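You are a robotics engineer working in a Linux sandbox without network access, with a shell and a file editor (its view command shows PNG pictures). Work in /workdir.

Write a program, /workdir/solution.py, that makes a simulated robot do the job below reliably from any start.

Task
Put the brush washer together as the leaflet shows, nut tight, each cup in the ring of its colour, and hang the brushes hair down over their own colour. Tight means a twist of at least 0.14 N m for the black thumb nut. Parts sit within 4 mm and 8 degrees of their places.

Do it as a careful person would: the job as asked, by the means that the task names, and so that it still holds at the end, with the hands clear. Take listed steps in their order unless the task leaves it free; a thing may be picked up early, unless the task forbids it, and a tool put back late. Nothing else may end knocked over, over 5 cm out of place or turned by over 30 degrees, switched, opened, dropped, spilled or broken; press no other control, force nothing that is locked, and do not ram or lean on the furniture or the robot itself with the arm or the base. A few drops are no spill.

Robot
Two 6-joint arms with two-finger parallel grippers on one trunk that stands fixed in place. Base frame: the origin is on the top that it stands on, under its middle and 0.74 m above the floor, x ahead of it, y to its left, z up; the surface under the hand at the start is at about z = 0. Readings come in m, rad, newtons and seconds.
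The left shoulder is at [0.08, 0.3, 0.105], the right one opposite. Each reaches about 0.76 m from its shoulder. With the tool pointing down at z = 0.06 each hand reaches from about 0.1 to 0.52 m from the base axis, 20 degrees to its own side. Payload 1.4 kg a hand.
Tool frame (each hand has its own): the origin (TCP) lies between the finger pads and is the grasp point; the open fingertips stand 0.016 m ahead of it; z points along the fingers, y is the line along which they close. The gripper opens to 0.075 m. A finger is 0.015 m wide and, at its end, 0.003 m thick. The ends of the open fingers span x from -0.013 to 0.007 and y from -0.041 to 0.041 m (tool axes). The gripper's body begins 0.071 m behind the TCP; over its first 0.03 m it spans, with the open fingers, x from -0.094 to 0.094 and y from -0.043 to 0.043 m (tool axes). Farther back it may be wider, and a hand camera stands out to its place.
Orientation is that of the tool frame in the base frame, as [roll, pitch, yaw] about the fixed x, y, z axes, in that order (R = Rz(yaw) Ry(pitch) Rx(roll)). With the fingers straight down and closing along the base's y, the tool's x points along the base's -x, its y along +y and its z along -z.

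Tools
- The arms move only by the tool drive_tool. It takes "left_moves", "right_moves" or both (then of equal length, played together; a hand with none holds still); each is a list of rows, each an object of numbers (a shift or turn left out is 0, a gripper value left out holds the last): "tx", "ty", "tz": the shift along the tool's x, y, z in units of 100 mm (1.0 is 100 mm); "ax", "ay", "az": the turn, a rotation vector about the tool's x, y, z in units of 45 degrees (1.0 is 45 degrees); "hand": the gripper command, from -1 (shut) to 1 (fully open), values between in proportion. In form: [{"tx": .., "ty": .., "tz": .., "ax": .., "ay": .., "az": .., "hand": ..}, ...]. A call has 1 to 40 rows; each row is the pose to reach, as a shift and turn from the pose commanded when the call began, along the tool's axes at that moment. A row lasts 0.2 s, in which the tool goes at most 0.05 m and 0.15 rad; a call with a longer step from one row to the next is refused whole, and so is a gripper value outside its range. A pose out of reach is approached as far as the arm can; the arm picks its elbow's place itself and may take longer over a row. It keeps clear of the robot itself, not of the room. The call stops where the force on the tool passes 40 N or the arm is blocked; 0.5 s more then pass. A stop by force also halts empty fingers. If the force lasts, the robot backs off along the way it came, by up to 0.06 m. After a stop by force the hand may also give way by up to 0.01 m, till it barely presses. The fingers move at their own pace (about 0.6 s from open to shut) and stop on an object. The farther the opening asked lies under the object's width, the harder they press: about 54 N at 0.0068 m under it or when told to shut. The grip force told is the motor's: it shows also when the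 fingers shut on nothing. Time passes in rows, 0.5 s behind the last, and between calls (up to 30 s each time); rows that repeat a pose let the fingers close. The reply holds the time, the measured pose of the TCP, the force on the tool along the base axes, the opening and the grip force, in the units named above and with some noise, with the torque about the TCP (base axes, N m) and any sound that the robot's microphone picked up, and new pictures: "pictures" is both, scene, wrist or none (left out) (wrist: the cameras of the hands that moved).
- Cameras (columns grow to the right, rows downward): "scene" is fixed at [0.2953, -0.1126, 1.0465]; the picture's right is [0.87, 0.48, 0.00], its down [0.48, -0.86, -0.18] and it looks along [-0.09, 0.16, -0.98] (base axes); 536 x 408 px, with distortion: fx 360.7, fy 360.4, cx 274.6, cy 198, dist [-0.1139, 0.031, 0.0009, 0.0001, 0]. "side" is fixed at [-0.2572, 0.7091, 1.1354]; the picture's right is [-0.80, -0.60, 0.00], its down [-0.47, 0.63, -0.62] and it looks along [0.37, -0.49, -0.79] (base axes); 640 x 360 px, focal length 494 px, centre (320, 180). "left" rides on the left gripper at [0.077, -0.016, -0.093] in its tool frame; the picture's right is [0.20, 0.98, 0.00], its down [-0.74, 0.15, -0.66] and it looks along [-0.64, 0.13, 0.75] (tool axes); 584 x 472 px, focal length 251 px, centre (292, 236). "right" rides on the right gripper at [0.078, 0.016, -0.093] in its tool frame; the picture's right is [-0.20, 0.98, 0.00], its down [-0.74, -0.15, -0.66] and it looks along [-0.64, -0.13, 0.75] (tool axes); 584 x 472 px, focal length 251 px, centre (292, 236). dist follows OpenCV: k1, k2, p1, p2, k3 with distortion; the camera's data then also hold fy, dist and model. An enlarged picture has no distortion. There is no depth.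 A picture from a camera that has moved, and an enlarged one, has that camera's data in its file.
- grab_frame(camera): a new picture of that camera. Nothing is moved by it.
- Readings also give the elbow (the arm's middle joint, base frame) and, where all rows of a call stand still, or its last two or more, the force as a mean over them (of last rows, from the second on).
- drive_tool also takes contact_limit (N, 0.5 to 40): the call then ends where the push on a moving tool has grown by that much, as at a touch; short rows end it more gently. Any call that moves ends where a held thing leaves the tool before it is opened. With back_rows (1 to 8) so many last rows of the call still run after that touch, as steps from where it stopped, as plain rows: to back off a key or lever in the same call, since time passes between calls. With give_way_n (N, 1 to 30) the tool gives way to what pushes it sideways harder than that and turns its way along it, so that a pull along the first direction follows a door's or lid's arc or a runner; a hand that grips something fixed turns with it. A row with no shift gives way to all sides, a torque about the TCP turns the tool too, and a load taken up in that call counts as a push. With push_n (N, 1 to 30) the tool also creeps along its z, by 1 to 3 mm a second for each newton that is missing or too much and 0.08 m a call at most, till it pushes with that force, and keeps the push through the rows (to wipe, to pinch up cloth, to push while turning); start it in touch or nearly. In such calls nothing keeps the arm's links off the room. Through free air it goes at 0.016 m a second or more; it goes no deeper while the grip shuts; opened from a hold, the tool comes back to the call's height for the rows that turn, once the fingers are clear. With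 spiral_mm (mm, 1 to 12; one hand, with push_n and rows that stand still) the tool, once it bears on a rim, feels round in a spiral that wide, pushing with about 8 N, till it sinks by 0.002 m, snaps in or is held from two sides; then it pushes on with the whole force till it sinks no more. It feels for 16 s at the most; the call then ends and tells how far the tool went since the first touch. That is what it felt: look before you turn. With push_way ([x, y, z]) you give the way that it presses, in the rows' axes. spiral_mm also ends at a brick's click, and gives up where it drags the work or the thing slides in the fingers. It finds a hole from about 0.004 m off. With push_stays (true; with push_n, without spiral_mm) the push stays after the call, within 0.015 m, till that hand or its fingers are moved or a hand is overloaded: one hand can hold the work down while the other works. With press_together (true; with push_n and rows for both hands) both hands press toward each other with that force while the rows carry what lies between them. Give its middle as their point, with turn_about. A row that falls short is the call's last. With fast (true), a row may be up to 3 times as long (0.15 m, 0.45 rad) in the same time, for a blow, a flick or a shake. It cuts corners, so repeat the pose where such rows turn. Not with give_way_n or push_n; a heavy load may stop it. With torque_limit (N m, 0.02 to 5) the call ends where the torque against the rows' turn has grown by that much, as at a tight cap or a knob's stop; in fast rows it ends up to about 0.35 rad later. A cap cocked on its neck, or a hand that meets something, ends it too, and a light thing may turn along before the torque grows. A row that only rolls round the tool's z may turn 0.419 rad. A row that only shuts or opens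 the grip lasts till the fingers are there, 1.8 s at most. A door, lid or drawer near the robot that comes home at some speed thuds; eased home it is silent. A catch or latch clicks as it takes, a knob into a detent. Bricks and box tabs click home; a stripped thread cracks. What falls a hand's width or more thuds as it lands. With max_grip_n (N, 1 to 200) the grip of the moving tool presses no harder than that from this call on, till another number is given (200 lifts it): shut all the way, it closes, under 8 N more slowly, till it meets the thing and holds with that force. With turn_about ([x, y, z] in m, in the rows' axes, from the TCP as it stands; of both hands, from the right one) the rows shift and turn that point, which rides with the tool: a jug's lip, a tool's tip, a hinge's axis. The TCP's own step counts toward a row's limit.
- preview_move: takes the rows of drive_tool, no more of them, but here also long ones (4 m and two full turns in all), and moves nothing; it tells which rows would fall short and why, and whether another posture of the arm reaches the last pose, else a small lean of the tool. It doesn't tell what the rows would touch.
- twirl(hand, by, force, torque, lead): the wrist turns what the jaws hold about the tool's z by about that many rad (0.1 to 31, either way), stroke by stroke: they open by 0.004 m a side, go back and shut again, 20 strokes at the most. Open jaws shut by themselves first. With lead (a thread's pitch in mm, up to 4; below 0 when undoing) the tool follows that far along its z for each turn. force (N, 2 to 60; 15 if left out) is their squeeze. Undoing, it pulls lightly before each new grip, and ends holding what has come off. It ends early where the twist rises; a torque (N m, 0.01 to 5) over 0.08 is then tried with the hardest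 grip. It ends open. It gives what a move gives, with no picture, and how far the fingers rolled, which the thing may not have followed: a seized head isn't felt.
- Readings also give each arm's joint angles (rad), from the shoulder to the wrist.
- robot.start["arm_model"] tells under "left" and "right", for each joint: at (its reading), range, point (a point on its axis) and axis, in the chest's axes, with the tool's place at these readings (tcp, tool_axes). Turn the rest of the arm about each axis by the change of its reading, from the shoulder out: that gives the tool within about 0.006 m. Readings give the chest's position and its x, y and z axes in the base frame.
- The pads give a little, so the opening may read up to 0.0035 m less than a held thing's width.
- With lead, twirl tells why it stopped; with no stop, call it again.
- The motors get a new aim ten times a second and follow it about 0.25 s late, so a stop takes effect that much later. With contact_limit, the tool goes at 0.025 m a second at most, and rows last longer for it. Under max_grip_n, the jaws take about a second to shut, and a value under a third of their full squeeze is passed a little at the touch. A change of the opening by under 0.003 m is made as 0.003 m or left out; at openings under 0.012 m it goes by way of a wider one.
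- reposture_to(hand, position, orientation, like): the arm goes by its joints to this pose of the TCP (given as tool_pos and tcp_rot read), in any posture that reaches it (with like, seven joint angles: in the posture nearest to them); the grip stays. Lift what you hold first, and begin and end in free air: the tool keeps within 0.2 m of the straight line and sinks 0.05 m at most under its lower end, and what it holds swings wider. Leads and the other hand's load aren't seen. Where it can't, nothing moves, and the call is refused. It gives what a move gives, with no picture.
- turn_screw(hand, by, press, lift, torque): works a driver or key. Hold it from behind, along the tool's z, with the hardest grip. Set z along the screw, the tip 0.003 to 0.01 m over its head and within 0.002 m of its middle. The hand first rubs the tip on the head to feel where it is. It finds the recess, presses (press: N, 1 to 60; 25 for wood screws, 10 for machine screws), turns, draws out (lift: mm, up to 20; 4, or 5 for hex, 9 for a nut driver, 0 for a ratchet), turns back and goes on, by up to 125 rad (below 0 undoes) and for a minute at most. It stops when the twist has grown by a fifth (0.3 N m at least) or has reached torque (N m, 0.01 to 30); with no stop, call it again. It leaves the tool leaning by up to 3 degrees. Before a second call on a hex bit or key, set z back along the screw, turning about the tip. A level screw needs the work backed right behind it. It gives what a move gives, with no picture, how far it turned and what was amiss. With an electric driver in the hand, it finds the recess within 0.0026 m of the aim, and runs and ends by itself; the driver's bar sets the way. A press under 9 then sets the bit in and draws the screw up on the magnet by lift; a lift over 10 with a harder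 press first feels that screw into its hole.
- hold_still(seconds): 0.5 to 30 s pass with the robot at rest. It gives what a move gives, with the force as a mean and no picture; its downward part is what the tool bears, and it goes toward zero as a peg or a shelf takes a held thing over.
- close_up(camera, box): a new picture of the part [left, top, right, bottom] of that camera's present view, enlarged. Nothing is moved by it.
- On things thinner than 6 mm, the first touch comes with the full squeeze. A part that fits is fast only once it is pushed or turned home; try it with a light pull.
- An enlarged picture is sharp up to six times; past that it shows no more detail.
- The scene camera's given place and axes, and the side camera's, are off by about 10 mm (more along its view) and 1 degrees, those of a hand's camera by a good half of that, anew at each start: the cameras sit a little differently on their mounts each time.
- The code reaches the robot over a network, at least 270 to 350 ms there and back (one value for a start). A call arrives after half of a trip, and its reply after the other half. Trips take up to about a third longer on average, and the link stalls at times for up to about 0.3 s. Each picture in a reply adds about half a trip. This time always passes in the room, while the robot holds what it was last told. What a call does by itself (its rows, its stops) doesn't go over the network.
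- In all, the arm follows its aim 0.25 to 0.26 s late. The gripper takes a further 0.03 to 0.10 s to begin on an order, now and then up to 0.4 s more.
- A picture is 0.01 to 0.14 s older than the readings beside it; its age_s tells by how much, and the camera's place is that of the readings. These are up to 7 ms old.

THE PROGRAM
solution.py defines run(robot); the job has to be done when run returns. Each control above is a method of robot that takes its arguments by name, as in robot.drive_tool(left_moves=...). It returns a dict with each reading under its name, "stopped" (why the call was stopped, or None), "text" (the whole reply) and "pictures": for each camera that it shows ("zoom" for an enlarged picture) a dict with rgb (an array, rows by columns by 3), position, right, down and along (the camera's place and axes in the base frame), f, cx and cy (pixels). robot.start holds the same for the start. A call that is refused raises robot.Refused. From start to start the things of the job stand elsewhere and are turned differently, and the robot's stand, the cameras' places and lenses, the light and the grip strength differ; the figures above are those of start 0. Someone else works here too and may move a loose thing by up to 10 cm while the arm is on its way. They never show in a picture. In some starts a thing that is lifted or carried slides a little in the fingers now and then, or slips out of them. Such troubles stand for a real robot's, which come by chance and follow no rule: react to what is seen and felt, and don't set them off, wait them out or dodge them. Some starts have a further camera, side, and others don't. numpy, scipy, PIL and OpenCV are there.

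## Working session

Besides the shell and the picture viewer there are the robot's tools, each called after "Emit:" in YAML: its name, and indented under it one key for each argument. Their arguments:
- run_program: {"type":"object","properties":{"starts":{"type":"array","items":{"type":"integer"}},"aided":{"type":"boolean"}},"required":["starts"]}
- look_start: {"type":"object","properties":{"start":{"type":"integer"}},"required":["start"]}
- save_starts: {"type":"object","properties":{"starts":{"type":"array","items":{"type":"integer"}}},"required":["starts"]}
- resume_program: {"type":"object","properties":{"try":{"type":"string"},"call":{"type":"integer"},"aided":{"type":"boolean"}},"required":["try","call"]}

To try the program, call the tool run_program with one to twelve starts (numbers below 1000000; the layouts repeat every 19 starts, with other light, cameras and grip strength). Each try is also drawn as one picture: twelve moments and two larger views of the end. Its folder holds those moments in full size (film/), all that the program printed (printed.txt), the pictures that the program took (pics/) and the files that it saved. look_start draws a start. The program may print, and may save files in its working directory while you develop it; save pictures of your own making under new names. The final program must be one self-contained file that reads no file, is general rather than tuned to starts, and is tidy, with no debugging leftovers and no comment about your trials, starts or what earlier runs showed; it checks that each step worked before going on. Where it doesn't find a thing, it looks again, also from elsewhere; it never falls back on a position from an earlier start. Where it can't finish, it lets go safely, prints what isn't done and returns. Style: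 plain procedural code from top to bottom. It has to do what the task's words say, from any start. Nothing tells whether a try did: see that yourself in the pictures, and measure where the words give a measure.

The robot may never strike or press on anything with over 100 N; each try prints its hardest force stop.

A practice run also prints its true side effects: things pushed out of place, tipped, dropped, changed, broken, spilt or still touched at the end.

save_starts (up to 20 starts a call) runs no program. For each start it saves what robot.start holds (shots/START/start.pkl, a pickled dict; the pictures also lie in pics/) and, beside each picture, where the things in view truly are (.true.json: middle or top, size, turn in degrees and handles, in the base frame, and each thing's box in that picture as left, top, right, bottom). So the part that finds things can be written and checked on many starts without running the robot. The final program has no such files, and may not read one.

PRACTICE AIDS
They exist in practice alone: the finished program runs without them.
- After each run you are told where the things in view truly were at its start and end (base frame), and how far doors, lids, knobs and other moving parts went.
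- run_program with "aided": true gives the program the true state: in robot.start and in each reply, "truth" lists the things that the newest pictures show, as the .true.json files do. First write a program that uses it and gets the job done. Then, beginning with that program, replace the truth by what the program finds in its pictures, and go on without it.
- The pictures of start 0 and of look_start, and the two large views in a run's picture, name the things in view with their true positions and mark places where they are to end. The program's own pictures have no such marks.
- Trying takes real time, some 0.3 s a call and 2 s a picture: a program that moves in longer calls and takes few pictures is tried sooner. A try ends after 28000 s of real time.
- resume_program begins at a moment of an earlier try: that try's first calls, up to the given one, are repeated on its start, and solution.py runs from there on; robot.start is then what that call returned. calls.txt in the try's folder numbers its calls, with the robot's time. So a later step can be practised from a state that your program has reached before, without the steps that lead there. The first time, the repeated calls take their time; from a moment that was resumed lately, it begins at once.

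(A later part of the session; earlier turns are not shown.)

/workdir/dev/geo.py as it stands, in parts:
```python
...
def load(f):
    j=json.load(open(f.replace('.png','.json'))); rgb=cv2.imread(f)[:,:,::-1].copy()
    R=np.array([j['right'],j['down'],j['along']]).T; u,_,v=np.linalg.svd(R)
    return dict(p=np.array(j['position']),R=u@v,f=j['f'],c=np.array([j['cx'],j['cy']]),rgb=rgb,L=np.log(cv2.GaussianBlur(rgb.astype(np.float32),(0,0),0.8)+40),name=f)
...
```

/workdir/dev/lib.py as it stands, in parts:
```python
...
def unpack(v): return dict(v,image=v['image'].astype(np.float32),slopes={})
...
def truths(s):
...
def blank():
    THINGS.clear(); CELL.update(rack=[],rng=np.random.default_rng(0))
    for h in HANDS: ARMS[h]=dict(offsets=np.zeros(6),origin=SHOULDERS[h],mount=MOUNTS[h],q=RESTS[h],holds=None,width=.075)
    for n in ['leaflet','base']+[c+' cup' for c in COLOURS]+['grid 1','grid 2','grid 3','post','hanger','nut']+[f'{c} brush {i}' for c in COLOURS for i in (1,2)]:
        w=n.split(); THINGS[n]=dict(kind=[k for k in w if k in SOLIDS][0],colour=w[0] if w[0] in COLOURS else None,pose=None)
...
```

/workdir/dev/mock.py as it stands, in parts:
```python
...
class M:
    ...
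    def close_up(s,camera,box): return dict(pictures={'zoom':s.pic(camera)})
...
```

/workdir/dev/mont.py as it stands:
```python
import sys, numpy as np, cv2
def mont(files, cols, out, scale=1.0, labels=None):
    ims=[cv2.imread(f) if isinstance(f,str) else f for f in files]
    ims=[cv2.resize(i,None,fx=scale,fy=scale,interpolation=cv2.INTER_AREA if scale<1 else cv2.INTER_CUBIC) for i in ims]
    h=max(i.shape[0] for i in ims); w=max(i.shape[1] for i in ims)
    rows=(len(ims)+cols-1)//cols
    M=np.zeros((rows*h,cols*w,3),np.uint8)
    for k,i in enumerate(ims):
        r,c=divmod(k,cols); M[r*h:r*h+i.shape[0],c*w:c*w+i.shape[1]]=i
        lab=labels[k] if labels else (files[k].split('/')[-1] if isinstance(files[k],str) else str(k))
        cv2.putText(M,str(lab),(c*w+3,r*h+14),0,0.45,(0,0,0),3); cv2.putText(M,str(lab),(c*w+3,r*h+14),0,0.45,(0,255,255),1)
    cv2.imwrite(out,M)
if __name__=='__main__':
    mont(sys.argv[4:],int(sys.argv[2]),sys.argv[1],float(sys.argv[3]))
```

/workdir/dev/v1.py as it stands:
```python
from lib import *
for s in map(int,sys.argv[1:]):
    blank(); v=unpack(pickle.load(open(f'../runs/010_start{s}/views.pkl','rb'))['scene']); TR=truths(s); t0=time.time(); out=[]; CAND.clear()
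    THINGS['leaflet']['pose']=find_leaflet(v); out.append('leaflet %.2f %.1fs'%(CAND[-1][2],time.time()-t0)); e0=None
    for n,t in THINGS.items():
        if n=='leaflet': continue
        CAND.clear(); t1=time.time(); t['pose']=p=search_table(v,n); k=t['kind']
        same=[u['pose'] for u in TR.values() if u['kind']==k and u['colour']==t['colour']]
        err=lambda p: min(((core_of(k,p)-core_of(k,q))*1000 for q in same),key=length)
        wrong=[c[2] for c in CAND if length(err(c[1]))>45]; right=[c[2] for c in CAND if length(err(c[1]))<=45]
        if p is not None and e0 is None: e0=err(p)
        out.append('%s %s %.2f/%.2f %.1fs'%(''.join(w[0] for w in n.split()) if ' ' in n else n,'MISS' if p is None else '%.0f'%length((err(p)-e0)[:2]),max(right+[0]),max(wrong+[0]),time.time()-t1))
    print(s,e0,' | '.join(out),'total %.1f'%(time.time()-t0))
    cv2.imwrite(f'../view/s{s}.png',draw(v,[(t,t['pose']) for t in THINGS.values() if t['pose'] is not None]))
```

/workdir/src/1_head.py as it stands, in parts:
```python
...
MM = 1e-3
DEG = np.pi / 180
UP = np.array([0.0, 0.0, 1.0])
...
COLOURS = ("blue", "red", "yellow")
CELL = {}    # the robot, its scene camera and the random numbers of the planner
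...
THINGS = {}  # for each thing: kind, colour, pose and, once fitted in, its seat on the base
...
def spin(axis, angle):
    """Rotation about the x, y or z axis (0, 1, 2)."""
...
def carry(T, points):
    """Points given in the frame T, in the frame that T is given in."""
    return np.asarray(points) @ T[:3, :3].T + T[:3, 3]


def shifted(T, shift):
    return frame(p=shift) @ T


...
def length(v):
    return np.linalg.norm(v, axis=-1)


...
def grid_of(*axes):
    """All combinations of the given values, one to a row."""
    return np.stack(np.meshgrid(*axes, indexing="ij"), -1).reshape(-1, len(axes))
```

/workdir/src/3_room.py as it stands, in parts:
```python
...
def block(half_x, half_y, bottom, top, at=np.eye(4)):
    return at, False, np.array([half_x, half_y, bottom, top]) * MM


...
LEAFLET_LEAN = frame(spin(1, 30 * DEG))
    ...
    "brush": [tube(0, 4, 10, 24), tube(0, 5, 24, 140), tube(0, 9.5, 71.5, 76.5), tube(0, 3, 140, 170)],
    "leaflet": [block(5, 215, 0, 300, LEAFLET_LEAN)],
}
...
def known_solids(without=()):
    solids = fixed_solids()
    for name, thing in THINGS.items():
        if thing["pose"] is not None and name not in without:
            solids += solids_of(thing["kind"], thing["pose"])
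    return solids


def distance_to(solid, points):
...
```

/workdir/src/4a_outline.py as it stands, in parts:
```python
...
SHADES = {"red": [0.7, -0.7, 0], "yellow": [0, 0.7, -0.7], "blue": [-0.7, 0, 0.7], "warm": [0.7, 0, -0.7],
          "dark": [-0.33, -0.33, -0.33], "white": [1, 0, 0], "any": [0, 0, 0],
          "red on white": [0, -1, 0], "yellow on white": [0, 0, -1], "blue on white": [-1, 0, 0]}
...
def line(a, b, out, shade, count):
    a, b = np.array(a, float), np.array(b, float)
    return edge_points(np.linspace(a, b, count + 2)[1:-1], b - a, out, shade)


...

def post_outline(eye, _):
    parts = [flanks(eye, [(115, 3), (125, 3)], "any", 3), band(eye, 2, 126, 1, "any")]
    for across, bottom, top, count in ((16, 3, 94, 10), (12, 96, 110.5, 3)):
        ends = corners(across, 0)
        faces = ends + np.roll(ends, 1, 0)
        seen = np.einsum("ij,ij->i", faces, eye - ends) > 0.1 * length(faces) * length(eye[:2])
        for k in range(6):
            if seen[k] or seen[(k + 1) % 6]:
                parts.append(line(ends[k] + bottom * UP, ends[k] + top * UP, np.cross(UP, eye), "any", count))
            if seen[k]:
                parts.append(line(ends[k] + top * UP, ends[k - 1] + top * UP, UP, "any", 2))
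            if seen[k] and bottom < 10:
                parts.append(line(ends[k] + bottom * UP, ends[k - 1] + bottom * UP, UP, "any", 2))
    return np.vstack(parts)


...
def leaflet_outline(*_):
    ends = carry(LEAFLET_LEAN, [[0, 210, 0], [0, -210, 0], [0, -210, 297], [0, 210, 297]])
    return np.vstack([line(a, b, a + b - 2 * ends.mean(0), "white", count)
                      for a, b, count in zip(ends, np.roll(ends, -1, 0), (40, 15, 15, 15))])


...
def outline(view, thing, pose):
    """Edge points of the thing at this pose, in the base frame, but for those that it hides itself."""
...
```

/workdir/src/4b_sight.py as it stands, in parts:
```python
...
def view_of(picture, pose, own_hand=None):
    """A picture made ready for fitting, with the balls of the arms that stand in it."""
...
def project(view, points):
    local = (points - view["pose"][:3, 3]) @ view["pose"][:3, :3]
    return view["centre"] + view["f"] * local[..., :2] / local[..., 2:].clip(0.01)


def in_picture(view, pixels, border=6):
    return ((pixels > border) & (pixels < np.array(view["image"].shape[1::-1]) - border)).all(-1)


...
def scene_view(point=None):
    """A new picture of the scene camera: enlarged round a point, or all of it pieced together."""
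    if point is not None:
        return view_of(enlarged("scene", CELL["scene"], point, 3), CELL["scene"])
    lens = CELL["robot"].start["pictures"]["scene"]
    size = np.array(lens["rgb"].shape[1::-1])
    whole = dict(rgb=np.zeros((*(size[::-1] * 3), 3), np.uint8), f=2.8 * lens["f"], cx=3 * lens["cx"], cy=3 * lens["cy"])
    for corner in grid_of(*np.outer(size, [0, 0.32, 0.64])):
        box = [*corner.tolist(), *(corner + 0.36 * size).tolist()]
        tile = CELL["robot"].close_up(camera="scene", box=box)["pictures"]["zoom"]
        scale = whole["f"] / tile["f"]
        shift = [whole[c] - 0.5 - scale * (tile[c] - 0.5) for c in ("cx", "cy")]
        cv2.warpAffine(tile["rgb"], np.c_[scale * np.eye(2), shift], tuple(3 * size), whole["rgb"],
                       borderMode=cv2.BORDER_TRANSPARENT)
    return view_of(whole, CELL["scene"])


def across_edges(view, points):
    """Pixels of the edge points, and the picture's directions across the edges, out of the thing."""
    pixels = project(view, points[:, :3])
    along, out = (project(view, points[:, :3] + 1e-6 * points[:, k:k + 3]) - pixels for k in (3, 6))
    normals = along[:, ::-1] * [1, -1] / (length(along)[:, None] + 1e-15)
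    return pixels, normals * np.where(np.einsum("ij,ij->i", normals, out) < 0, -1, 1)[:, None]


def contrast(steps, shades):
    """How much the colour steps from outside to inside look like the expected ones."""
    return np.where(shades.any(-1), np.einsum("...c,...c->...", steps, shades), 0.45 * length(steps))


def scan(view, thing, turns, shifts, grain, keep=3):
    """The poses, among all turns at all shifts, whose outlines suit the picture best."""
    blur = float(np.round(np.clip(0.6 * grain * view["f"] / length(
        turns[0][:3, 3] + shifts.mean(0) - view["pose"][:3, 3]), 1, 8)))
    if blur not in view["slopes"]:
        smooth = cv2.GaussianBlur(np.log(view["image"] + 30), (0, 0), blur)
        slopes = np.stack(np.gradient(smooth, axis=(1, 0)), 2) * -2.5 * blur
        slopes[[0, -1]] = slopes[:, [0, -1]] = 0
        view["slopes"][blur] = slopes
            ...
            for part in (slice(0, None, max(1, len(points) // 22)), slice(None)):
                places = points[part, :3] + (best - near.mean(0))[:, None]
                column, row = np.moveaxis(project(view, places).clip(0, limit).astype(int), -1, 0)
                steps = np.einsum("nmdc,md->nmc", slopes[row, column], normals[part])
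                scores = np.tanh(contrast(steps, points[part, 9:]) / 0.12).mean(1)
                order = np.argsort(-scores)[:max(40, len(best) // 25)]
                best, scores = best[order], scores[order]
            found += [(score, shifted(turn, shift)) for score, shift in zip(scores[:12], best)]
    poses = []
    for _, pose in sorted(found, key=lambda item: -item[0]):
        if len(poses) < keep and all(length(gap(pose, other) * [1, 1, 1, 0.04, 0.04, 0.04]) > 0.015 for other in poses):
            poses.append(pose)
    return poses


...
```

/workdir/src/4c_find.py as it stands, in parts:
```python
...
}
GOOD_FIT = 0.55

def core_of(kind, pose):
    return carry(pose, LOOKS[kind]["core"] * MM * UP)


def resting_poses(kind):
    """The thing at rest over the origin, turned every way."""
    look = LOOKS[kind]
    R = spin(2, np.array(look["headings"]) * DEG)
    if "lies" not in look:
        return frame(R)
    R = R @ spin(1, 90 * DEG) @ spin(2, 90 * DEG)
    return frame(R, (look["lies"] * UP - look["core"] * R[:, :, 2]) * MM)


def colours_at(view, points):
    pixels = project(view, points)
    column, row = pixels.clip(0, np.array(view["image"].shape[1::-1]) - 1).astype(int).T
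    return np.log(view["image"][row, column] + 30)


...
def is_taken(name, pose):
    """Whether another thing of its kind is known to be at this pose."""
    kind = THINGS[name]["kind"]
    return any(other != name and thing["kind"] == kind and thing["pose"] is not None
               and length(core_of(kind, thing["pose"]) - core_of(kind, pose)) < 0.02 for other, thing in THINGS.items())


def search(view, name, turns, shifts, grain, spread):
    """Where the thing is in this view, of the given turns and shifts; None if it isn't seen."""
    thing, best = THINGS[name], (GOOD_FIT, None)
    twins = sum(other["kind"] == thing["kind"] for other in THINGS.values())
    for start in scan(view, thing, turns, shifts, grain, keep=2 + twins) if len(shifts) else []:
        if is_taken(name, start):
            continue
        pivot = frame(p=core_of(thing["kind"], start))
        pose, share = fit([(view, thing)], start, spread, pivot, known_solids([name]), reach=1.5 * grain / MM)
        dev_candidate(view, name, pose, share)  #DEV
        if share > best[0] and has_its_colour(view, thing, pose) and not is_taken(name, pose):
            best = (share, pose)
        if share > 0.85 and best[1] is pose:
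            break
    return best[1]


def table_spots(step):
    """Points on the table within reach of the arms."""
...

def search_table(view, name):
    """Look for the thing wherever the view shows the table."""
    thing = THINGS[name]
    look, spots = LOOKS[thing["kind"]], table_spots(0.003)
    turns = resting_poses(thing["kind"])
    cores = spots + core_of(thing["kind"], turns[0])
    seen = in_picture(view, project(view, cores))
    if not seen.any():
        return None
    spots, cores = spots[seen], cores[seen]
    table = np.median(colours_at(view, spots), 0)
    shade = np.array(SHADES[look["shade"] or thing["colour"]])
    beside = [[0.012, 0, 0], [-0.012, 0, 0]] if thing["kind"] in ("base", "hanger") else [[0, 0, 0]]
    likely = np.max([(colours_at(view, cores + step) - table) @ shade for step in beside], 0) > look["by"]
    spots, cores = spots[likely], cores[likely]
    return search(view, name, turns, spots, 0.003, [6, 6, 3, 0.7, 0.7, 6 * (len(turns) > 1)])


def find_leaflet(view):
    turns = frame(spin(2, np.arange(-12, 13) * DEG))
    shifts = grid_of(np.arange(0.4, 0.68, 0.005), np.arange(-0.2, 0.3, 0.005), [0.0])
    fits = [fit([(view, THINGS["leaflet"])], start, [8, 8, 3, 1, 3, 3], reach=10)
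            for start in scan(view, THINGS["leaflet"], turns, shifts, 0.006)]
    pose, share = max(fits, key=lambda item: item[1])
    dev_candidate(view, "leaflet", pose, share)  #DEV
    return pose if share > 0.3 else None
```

View /workdir/view/s0.png

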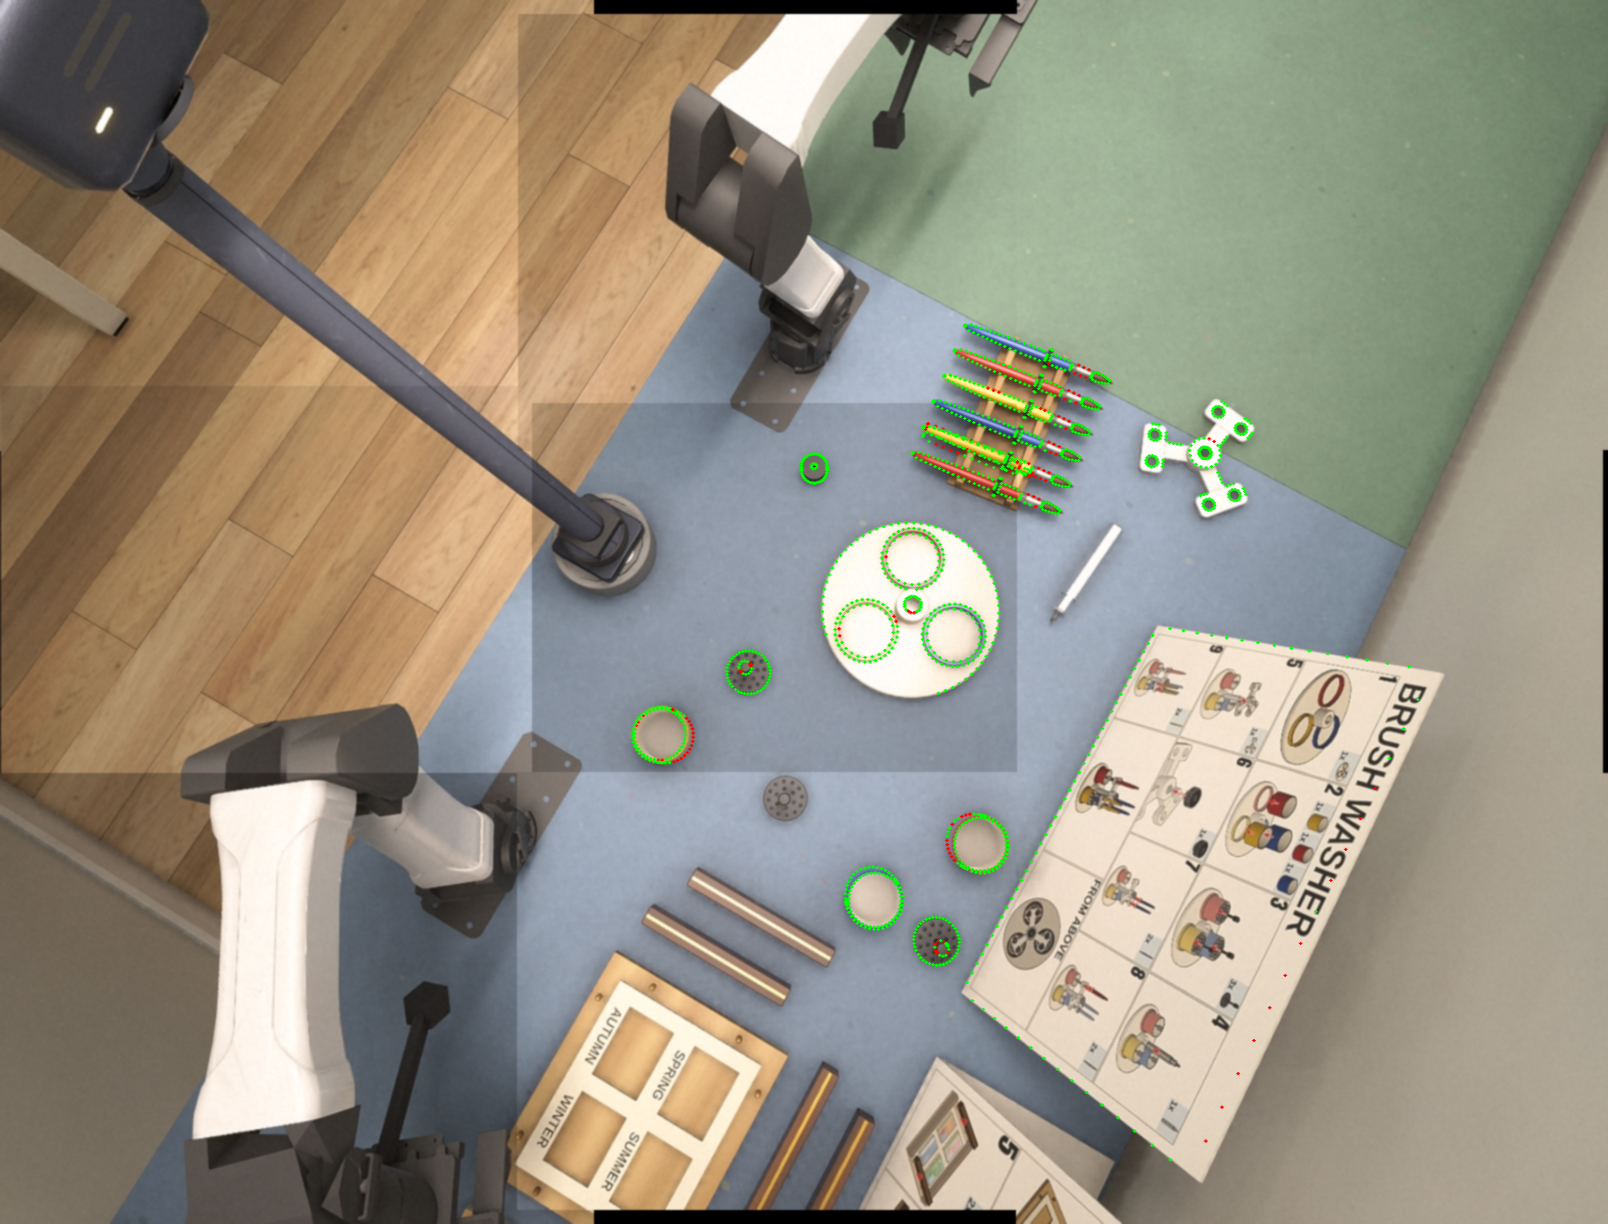

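```bash
cd /workdir; python3 - <<'E'
import re
def sub(f,a,b,n=1):
    s=open(f).read(); assert a in s,(f,a); open(f,'w').write(s.replace(a,b) if n==0 else s.replace(a,b,n))
A,B,C='src/4a_outline.py','src/4b_sight.py','src/4c_find.py'
sub(A,'"dark": [-0.33, -0.33, -0.33]','"dark": [-0.05, -0.35, -0.6]')
sub(A,'[0, -210, 297], [0, 210, 297]','[0, -210, 322], [0, 210, 322]')
sub('src/3_room.py','block(5, 215, 0, 300, LEAFLET_LEAN)','block(5, 215, 0, 325, LEAFLET_LEAN)')
s=open(B).read()
a=s.index('    whole = dict(rgb=np.zeros'); b=s.index('def across_edges')
s=s[:a]+'''    whole = dict(rgb=np.zeros((*(size[::-1] * 3), 3), np.float32), f=2.8 * lens["f"], cx=3 * lens["cx"], cy=3 * lens["cy"])
    for corner in grid_of(*np.outer(size, [0.32, 0, 0.64])):
        box = [*corner.tolist(), *(corner + 0.36 * size).tolist()]
        tile = CELL["robot"].close_up(camera="scene", box=box)["pictures"]["zoom"]
        scale = whole["f"] / tile["f"]
        shift = [whole[c] - 0.5 - scale * (tile[c] - 0.5) for c in ("cx", "cy")]
        layer = cv2.warpAffine(np.dstack([tile["rgb"], np.ones(size[::-1])]).astype(np.float32),
                               np.c_[scale * np.eye(2), shift], tuple(3 * size))
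        covered, filled = layer[..., 3] > 0.999, whole["rgb"].any(2)
        both = covered & filled
        gain = np.median((whole["rgb"][both] + 1) / (layer[both, :3] + 1), 0) if both.any() else 1
        whole["rgb"][covered & ~filled] = gain * layer[covered & ~filled, :3]
    return view_of(whole, CELL["scene"])


'''+s[b:]
a=s.index('def scan('); b=s.index('    poses = []\n')
s=s[:a]+'''def scan(view, thing, trials, grain, keep=3):
    """The poses whose outlines suit the picture best. trials: pairs of a pose and shifts for it."""
    trials = [(turn, shifts) for turn, shifts in trials if len(shifts)]
    if not trials:
        return []
    distance = length(trials[0][0][:3, 3] + trials[0][1].mean(0) - view["pose"][:3, 3])
    blur = float(np.round(np.clip(0.6 * grain * view["f"] / distance, 1, 8)))
    if blur not in view["slopes"]:
        smooth = cv2.GaussianBlur(np.log(view["image"] + 30), (0, 0), blur)
        slopes = np.stack(np.gradient(smooth, axis=(1, 0)), 2) * -2.5 * blur
        slopes[[0, -1]] = slopes[:, [0, -1]] = 0
        view["slopes"][blur] = slopes
    slopes, limit = view["slopes"][blur], np.array(view["image"].shape[1::-1]) - 1
    found = []
    for turn, shifts in trials:
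        cells = np.floor((shifts - shifts.min(0)) / max(0.1, distance / 4)) @ [1, 100, 0]
        for cell in np.unique(cells):
            best = shifts[cells == cell]
            middle = best.mean(0)
            points = outline(view, thing, shifted(turn, middle))
            normals = across_edges(view, points)[1]
            for part in (slice(0, None, max(1, len(points) // 22)), slice(None)):
                places = points[part, :3] + (best - middle)[:, None]
                column, row = np.moveaxis(project(view, places).clip(0, limit).astype(int), -1, 0)
                steps = (slopes[row, column] * normals[part, :, None]).sum(2)
                scores = np.tanh(contrast(steps, points[part, 9:]) / 0.12).mean(1)
                order = np.argsort(-scores)[:max(40, len(best) // 25)]
                best, scores = best[order], scores[order]
            found += [(score, shifted(turn, shift)) for score, shift in zip(scores[:25], best)]
'''+s[b:]
s=s.replace('''    for _, pose in sorted(found, key=lambda item: -item[0]):
        if len(poses) < keep and all(''','''    for _, pose in sorted(found, key=lambda item: -item[0])[:400]:
        if len(poses) < keep and all(''')
open(B,'w').write(s)
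s=open(C).read()
a=s.index('# core:'); b=s.index('GOOD_FIT')
s=s[:a]+'''# core: height of the thing's middle on its axis; marks, shade, by: spots on it and how they stand
# out from the table; headings: the turns to try, in degrees; lies: height of the axis as it lies.
LOOKS = {
    "base": dict(core=12, marks=[[-76, 0, 12], [38, 66, 12], [38, -66, 12], [-30, 0, 12]], shade="white", by=0.1,
                 headings=np.arange(0, 360, 10)),
    "cup": dict(core=45, marks=[[0, 0, 45]], shade="warm", by=0.08, headings=[0]),
    "grid": dict(core=7, marks=[[0, 0, 7]], shade="dark", by=0.08, headings=[0]),
    "nut": dict(core=16, marks=[[0, 0, 16]], shade="dark", by=0.08, headings=[0]),
    "hanger": dict(core=20, marks=[[52, 0, 10], [-26, 45, 10], [-26, -45, 10]], shade="white", by=0.12,
                   headings=np.arange(0, 120, 6)),
    "post": dict(core=55, marks=[[0, -8, 55], [0, -8, 20], [0, -8, 85]], shade="warm", by=0.06,
                 headings=np.arange(0, 360, 5), lies=8),
    "brush": dict(core=90, marks=[[0, 0, 90], [0, 0, 60], [0, 0, 120]], shade=None, by=0.2,
                  headings=np.arange(0, 360, 5), lies=22),
}
'''+s[b:]
s=s.replace('R = R @ spin(1, 90 * DEG) @ spin(2, 90 * DEG)','R = R @ spin(1, 90 * DEG) @ spin(2, -90 * DEG)')
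a=s.index('def search('); b=s.index('        if is_taken(name, start)')
s=s[:a]+'''def search(view, name, trials, grain, spread):
    """Where the thing is in this view, going by the given trial poses; None if it isn't seen."""
    thing, best = THINGS[name], (GOOD_FIT, None)
    twins = sum(other["kind"] == thing["kind"] for other in THINGS.values())
    for start in scan(view, thing, trials, grain, keep=3 + twins):
'''+s[b:]
a=s.index('def search_table'); b=s.index('def find_leaflet')
s=s[:a]+'''def search_table(view, name):
    """Look for the thing wherever the view shows the table."""
    thing = THINGS[name]
    look, spots = LOOKS[thing["kind"]], table_spots(0.003)
    spots = spots[in_picture(view, project(view, spots))]
    if not len(spots):
        return None
    table = np.median(colours_at(view, spots), 0)
    for solid in known_solids([name]):
        spots = spots[distance_to(solid, spots + 0.018 * UP) > 0.003 * (thing["kind"] != "brush") - 0.002]
    trials = []
    for turn in resting_poses(thing["kind"]):
        likely = spots
        for mark in carry(turn, np.array(look["marks"]) * MM):
            likely = likely[(colours_at(view, likely + mark) - table) @ SHADES[look["shade"] or thing["colour"]] > look["by"]]
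        trials.append((turn, likely))
    return search(view, name, trials, 0.003, [6, 6, 3, 0.7, 0.7, 6 * (len(trials) > 1)])


'''+s[b:]
s=s.replace('scan(view, THINGS["leaflet"], turns, shifts, 0.006)','scan(view, THINGS["leaflet"], [(turn, shifts) for turn in turns], 0.006)').replace('np.arange(-12, 13) * DEG','np.arange(-12, 13, 2) * DEG')
open(C,'w').write(s)
sub(A,'''                parts.append(line(ends[k] + bottom * UP, ends[k] + top * UP, np.cross(UP, eye), "any", count))''',
'''                shade = "warm" if seen[k] != seen[(k + 1) % 6] and thing.get("holder") is None else "any"
                aside = np.cross(UP, eye) * np.sign(np.cross(UP, eye) @ ends[k] + 1e-9)
                parts.append(line(ends[k] + bottom * UP, ends[k] + top * UP, aside, shade, count))''')
sub(A,'def post_outline(eye, _):','def post_outline(eye, thing):')
sub('dev/lib.py',"'grid 3','post','hanger','nut']+[f'{c} brush {i}' for c in COLOURS for i in (1,2)]","'grid 3','hanger']+[f'{c} brush {i}' for c in COLOURS for i in (1,2)]+['post','nut']")
E
cd dev; export OMP_NUM_THREADS=1 OPENBLAS_NUM_THREADS=1; (timeout 500 python3 v1.py 0 1 2 3 4 > /tmp/o1 & timeout 500 python3 v1.py 5 6 7 8 9 >/tmp/o2; wait); cat /tmp/o1 /tmp/o2 | sed 's#/0.00##g; s# 0\.[0-9]s##g'
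```

```text
0 [-16.07 -17.58   3.24] leaflet 0.82 1.0s | base 0 0.97 1.4s | bc 1 1.00 | rc 1 0.90 | yc 3 0.75/0.68 | g1 3 0.85/0.44 | g2 1 0.85/0.44 | g3 2 0.85/0.44 | hanger 4 0.99 1.1s | bb1 3 0.93 | bb2 2 0.94 | rb1 2 0.94 1.3s | rb2 3 0.91 1.4s | yb1 2 0.91 1.6s | yb2 2 0.89 2.0s | post 236 0.00/0.61 13.1s | nut 3 1.00 total 26.2
1 [ -1.74 -10.59   0.43] leaflet 0.82 | base 0 0.99 1.6s | bc 0 0.98/0.58 | rc 1 0.81/0.50 | yc 1 0.91/0.51 | g1 1 0.90 | g2 1 0.88 | g3 1 0.88 | hanger 1 0.99 1.0s | bb1 2 0.96 1.2s | bb2 1 0.94 | rb1 1 0.93 1.7s | rb2 1 0.87 1.8s | yb1 1 0.94 2.1s | yb2 1 0.87 2.2s | post 1 0.89/0.53 14.6s | nut 1 0.85/0.67 total 30.4
2 [-3.07  5.87 -7.14] leaflet 0.65 1.1s | base 0 0.58 1.8s | bc 9 0.76/0.54 | rc 8 0.84/0.81 | yc 7 0.65/0.79 | g1 12 0.88 | g2 13 0.83/0.42 | g3 9 0.77/0.42 | hanger 10 0.84/0.37 1.0s | bb1 11 0.85 | bb2 8 0.87 | rb1 6 0.80 1.4s | rb2 10 0.80 1.2s | yb1 7 0.89 2.0s | yb2 9 0.84/0.59 2.0s | post MISS 0.00/0.51 13.0s | nut 10 1.00 total 27.7
3 [10.53 -2.67 -9.51] leaflet 0.84 | base 0 1.00 1.3s | bc 2 0.98/0.64 | rc 1 1.00/0.55 | yc 0 0.69/0.59 | g1 3 0.87 | g2 3 0.87 | g3 4 0.93 | hanger 3 1.00 1.2s | bb1 3 0.91 | bb2 4 0.95 | rb1 3 0.94 1.1s | rb2 4 0.88 1.4s | yb1 4 0.95 2.3s | yb2 4 0.90 1.9s | post 232 0.00/0.66 10.8s | nut 4 0.98 total 25.1
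4 [ 1.18  2.11 12.84] leaflet 0.82 | base 0 0.99 3.0s | bc 2 0.95 | rc 5 0.77/0.46 | yc 2 0.76/0.31 | g1 7 0.93 | g2 3 0.94 | g3 3 0.72/0.48 | hanger 9 0.99 2.0s | bb1 7 0.89 | bb2 10 0.91 | rb1 6 0.93 1.2s | rb2 8 0.87 1.2s | yb1 7 0.95 1.4s | yb2 8 0.90 1.5s | post 311 0.00/0.65 14.5s | nut 8 1.00 total 29.9
5 [ 10.45 -31.37 -14.94] leaflet 0.83 | base 0 0.99 1.1s | bc 4 0.94 | rc 4 0.77/0.58 | yc 1 0.70/0.57 | g1 6 0.87 | g2 2 0.88 | g3 5 0.89 | hanger 12 0.93 | bb1 12 0.90 | bb2 8 0.93 | rb1 11 0.85 1.5s | rb2 7 0.87 | yb1 7 0.89 | yb2 53 0.82 1.1s | post 236 0.00/0.58 5.8s | nut 12 0.90 total 16.6
6 [3.79 1.03 3.77] leaflet 0.81 1.1s | base 0 0.99 2.0s | bc 1 0.98 | rc 2 0.83/0.54 | yc 1 0.92/0.52 | g1 2 0.87 | g2 2 0.97 | g3 2 0.95 | hanger 2 0.99 1.7s | bb1 6 0.96 1.1s | bb2 4 0.96 | rb1 3 0.96 1.3s | rb2 5 0.91 1.6s | yb1 4 0.96 1.5s | yb2 5 0.90 1.7s | post MISS 0.00/0.52 13.5s | nut 0 0.96 total 29.1
7 [ 20.08 -24.54  -2.14] leaflet 0.82 1.0s | base 0 0.87 1.6s | bc 1 0.97/0.67 | rc 3 0.89 | yc 4 0.80/0.58 | g1 6 0.89 | g2 6 0.87 | g3 5 0.84/0.34 | hanger 6 0.99 | bb1 MISS 0.52 | bb2 MISS 0.52 | rb1 5 0.87 | rb2 MISS 0.00/0.46 1.1s | yb1 580 0.00/0.61 1.5s | yb2 729 0.00/0.61 1.4s | post 2 0.89 12.0s | nut 5 0.96 total 23.7
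8 [ -7.97   3.07 -14.41] leaflet 0.70 | base 0 0.99 1.7s | bc 4 0.97/0.50 | rc 2 0.82/0.63 | yc 2 0.67/0.63 | g1 4 0.92 | g2 1 0.98 | g3 4 0.79/0.41 | hanger 11 0.97 1.2s | bb1 10 0.93 | bb2 13 0.89 | rb1 9 0.88 1.1s | rb2 12 0.83/0.41 1.5s | yb1 9 0.91 1.5s | yb2 11 0.87 1.5s | post 278 0.00/0.62 12.5s | nut 3 1.00 total 25.4
9 [ 19.16 -10.29 -12.67] leaflet 0.85 1.2s | base 0 1.00 1.7s | bc 3 0.97/0.44 | rc 5 0.77/0.46 | yc 6 0.55/0.48 | g1 5 0.90 | g2 2 0.93 | g3 4 0.84/0.46 | hanger 5 0.99 1.3s | bb1 7 0.91 | bb2 6 0.94 | rb1 6 0.94 1.5s | rb2 7 0.88 2.0s | yb1 6 0.93 1.8s | yb2 7 0.88 1.4s | post 5 0.90/0.53 16.2s | nut 6 0.83/0.62 total 31.7
```

```bash
cd /workdir/dev; cat > v2.py <<'E'
from lib import *
ims=[]
E0={0:[-16,-17.6,3],2:[-3,5.9,-7],3:[10.5,-2.7,-9.5],4:[1.2,2.1,12.8],5:[10.4,-31.4,-15],6:[3.8,1,3.8],8:[-8,3,-14.4],1:[-1.7,-10.6,.4]}
for s in E0:
    blank(); v=unpack(pickle.load(open(f'../runs/010_start{s}/views.pkl','rb'))['scene']); T=truths(s)['post']; P=shifted(T['pose'],np.array(E0[s])*MM)
    u=project(v,core_of('post',P)).astype(int); ims.append(v['image'].astype(np.uint8)[u[1]-95:u[1]+95,u[0]-95:u[0]+95,::-1])
mont(ims,4,'../view/a.png',2)
mont([cv2.imread(f'../view/s{s}.png') for s in (2,7)],2,'../view/b.png',.55)
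E
python3 v2.py
```

```text
(no output)
```

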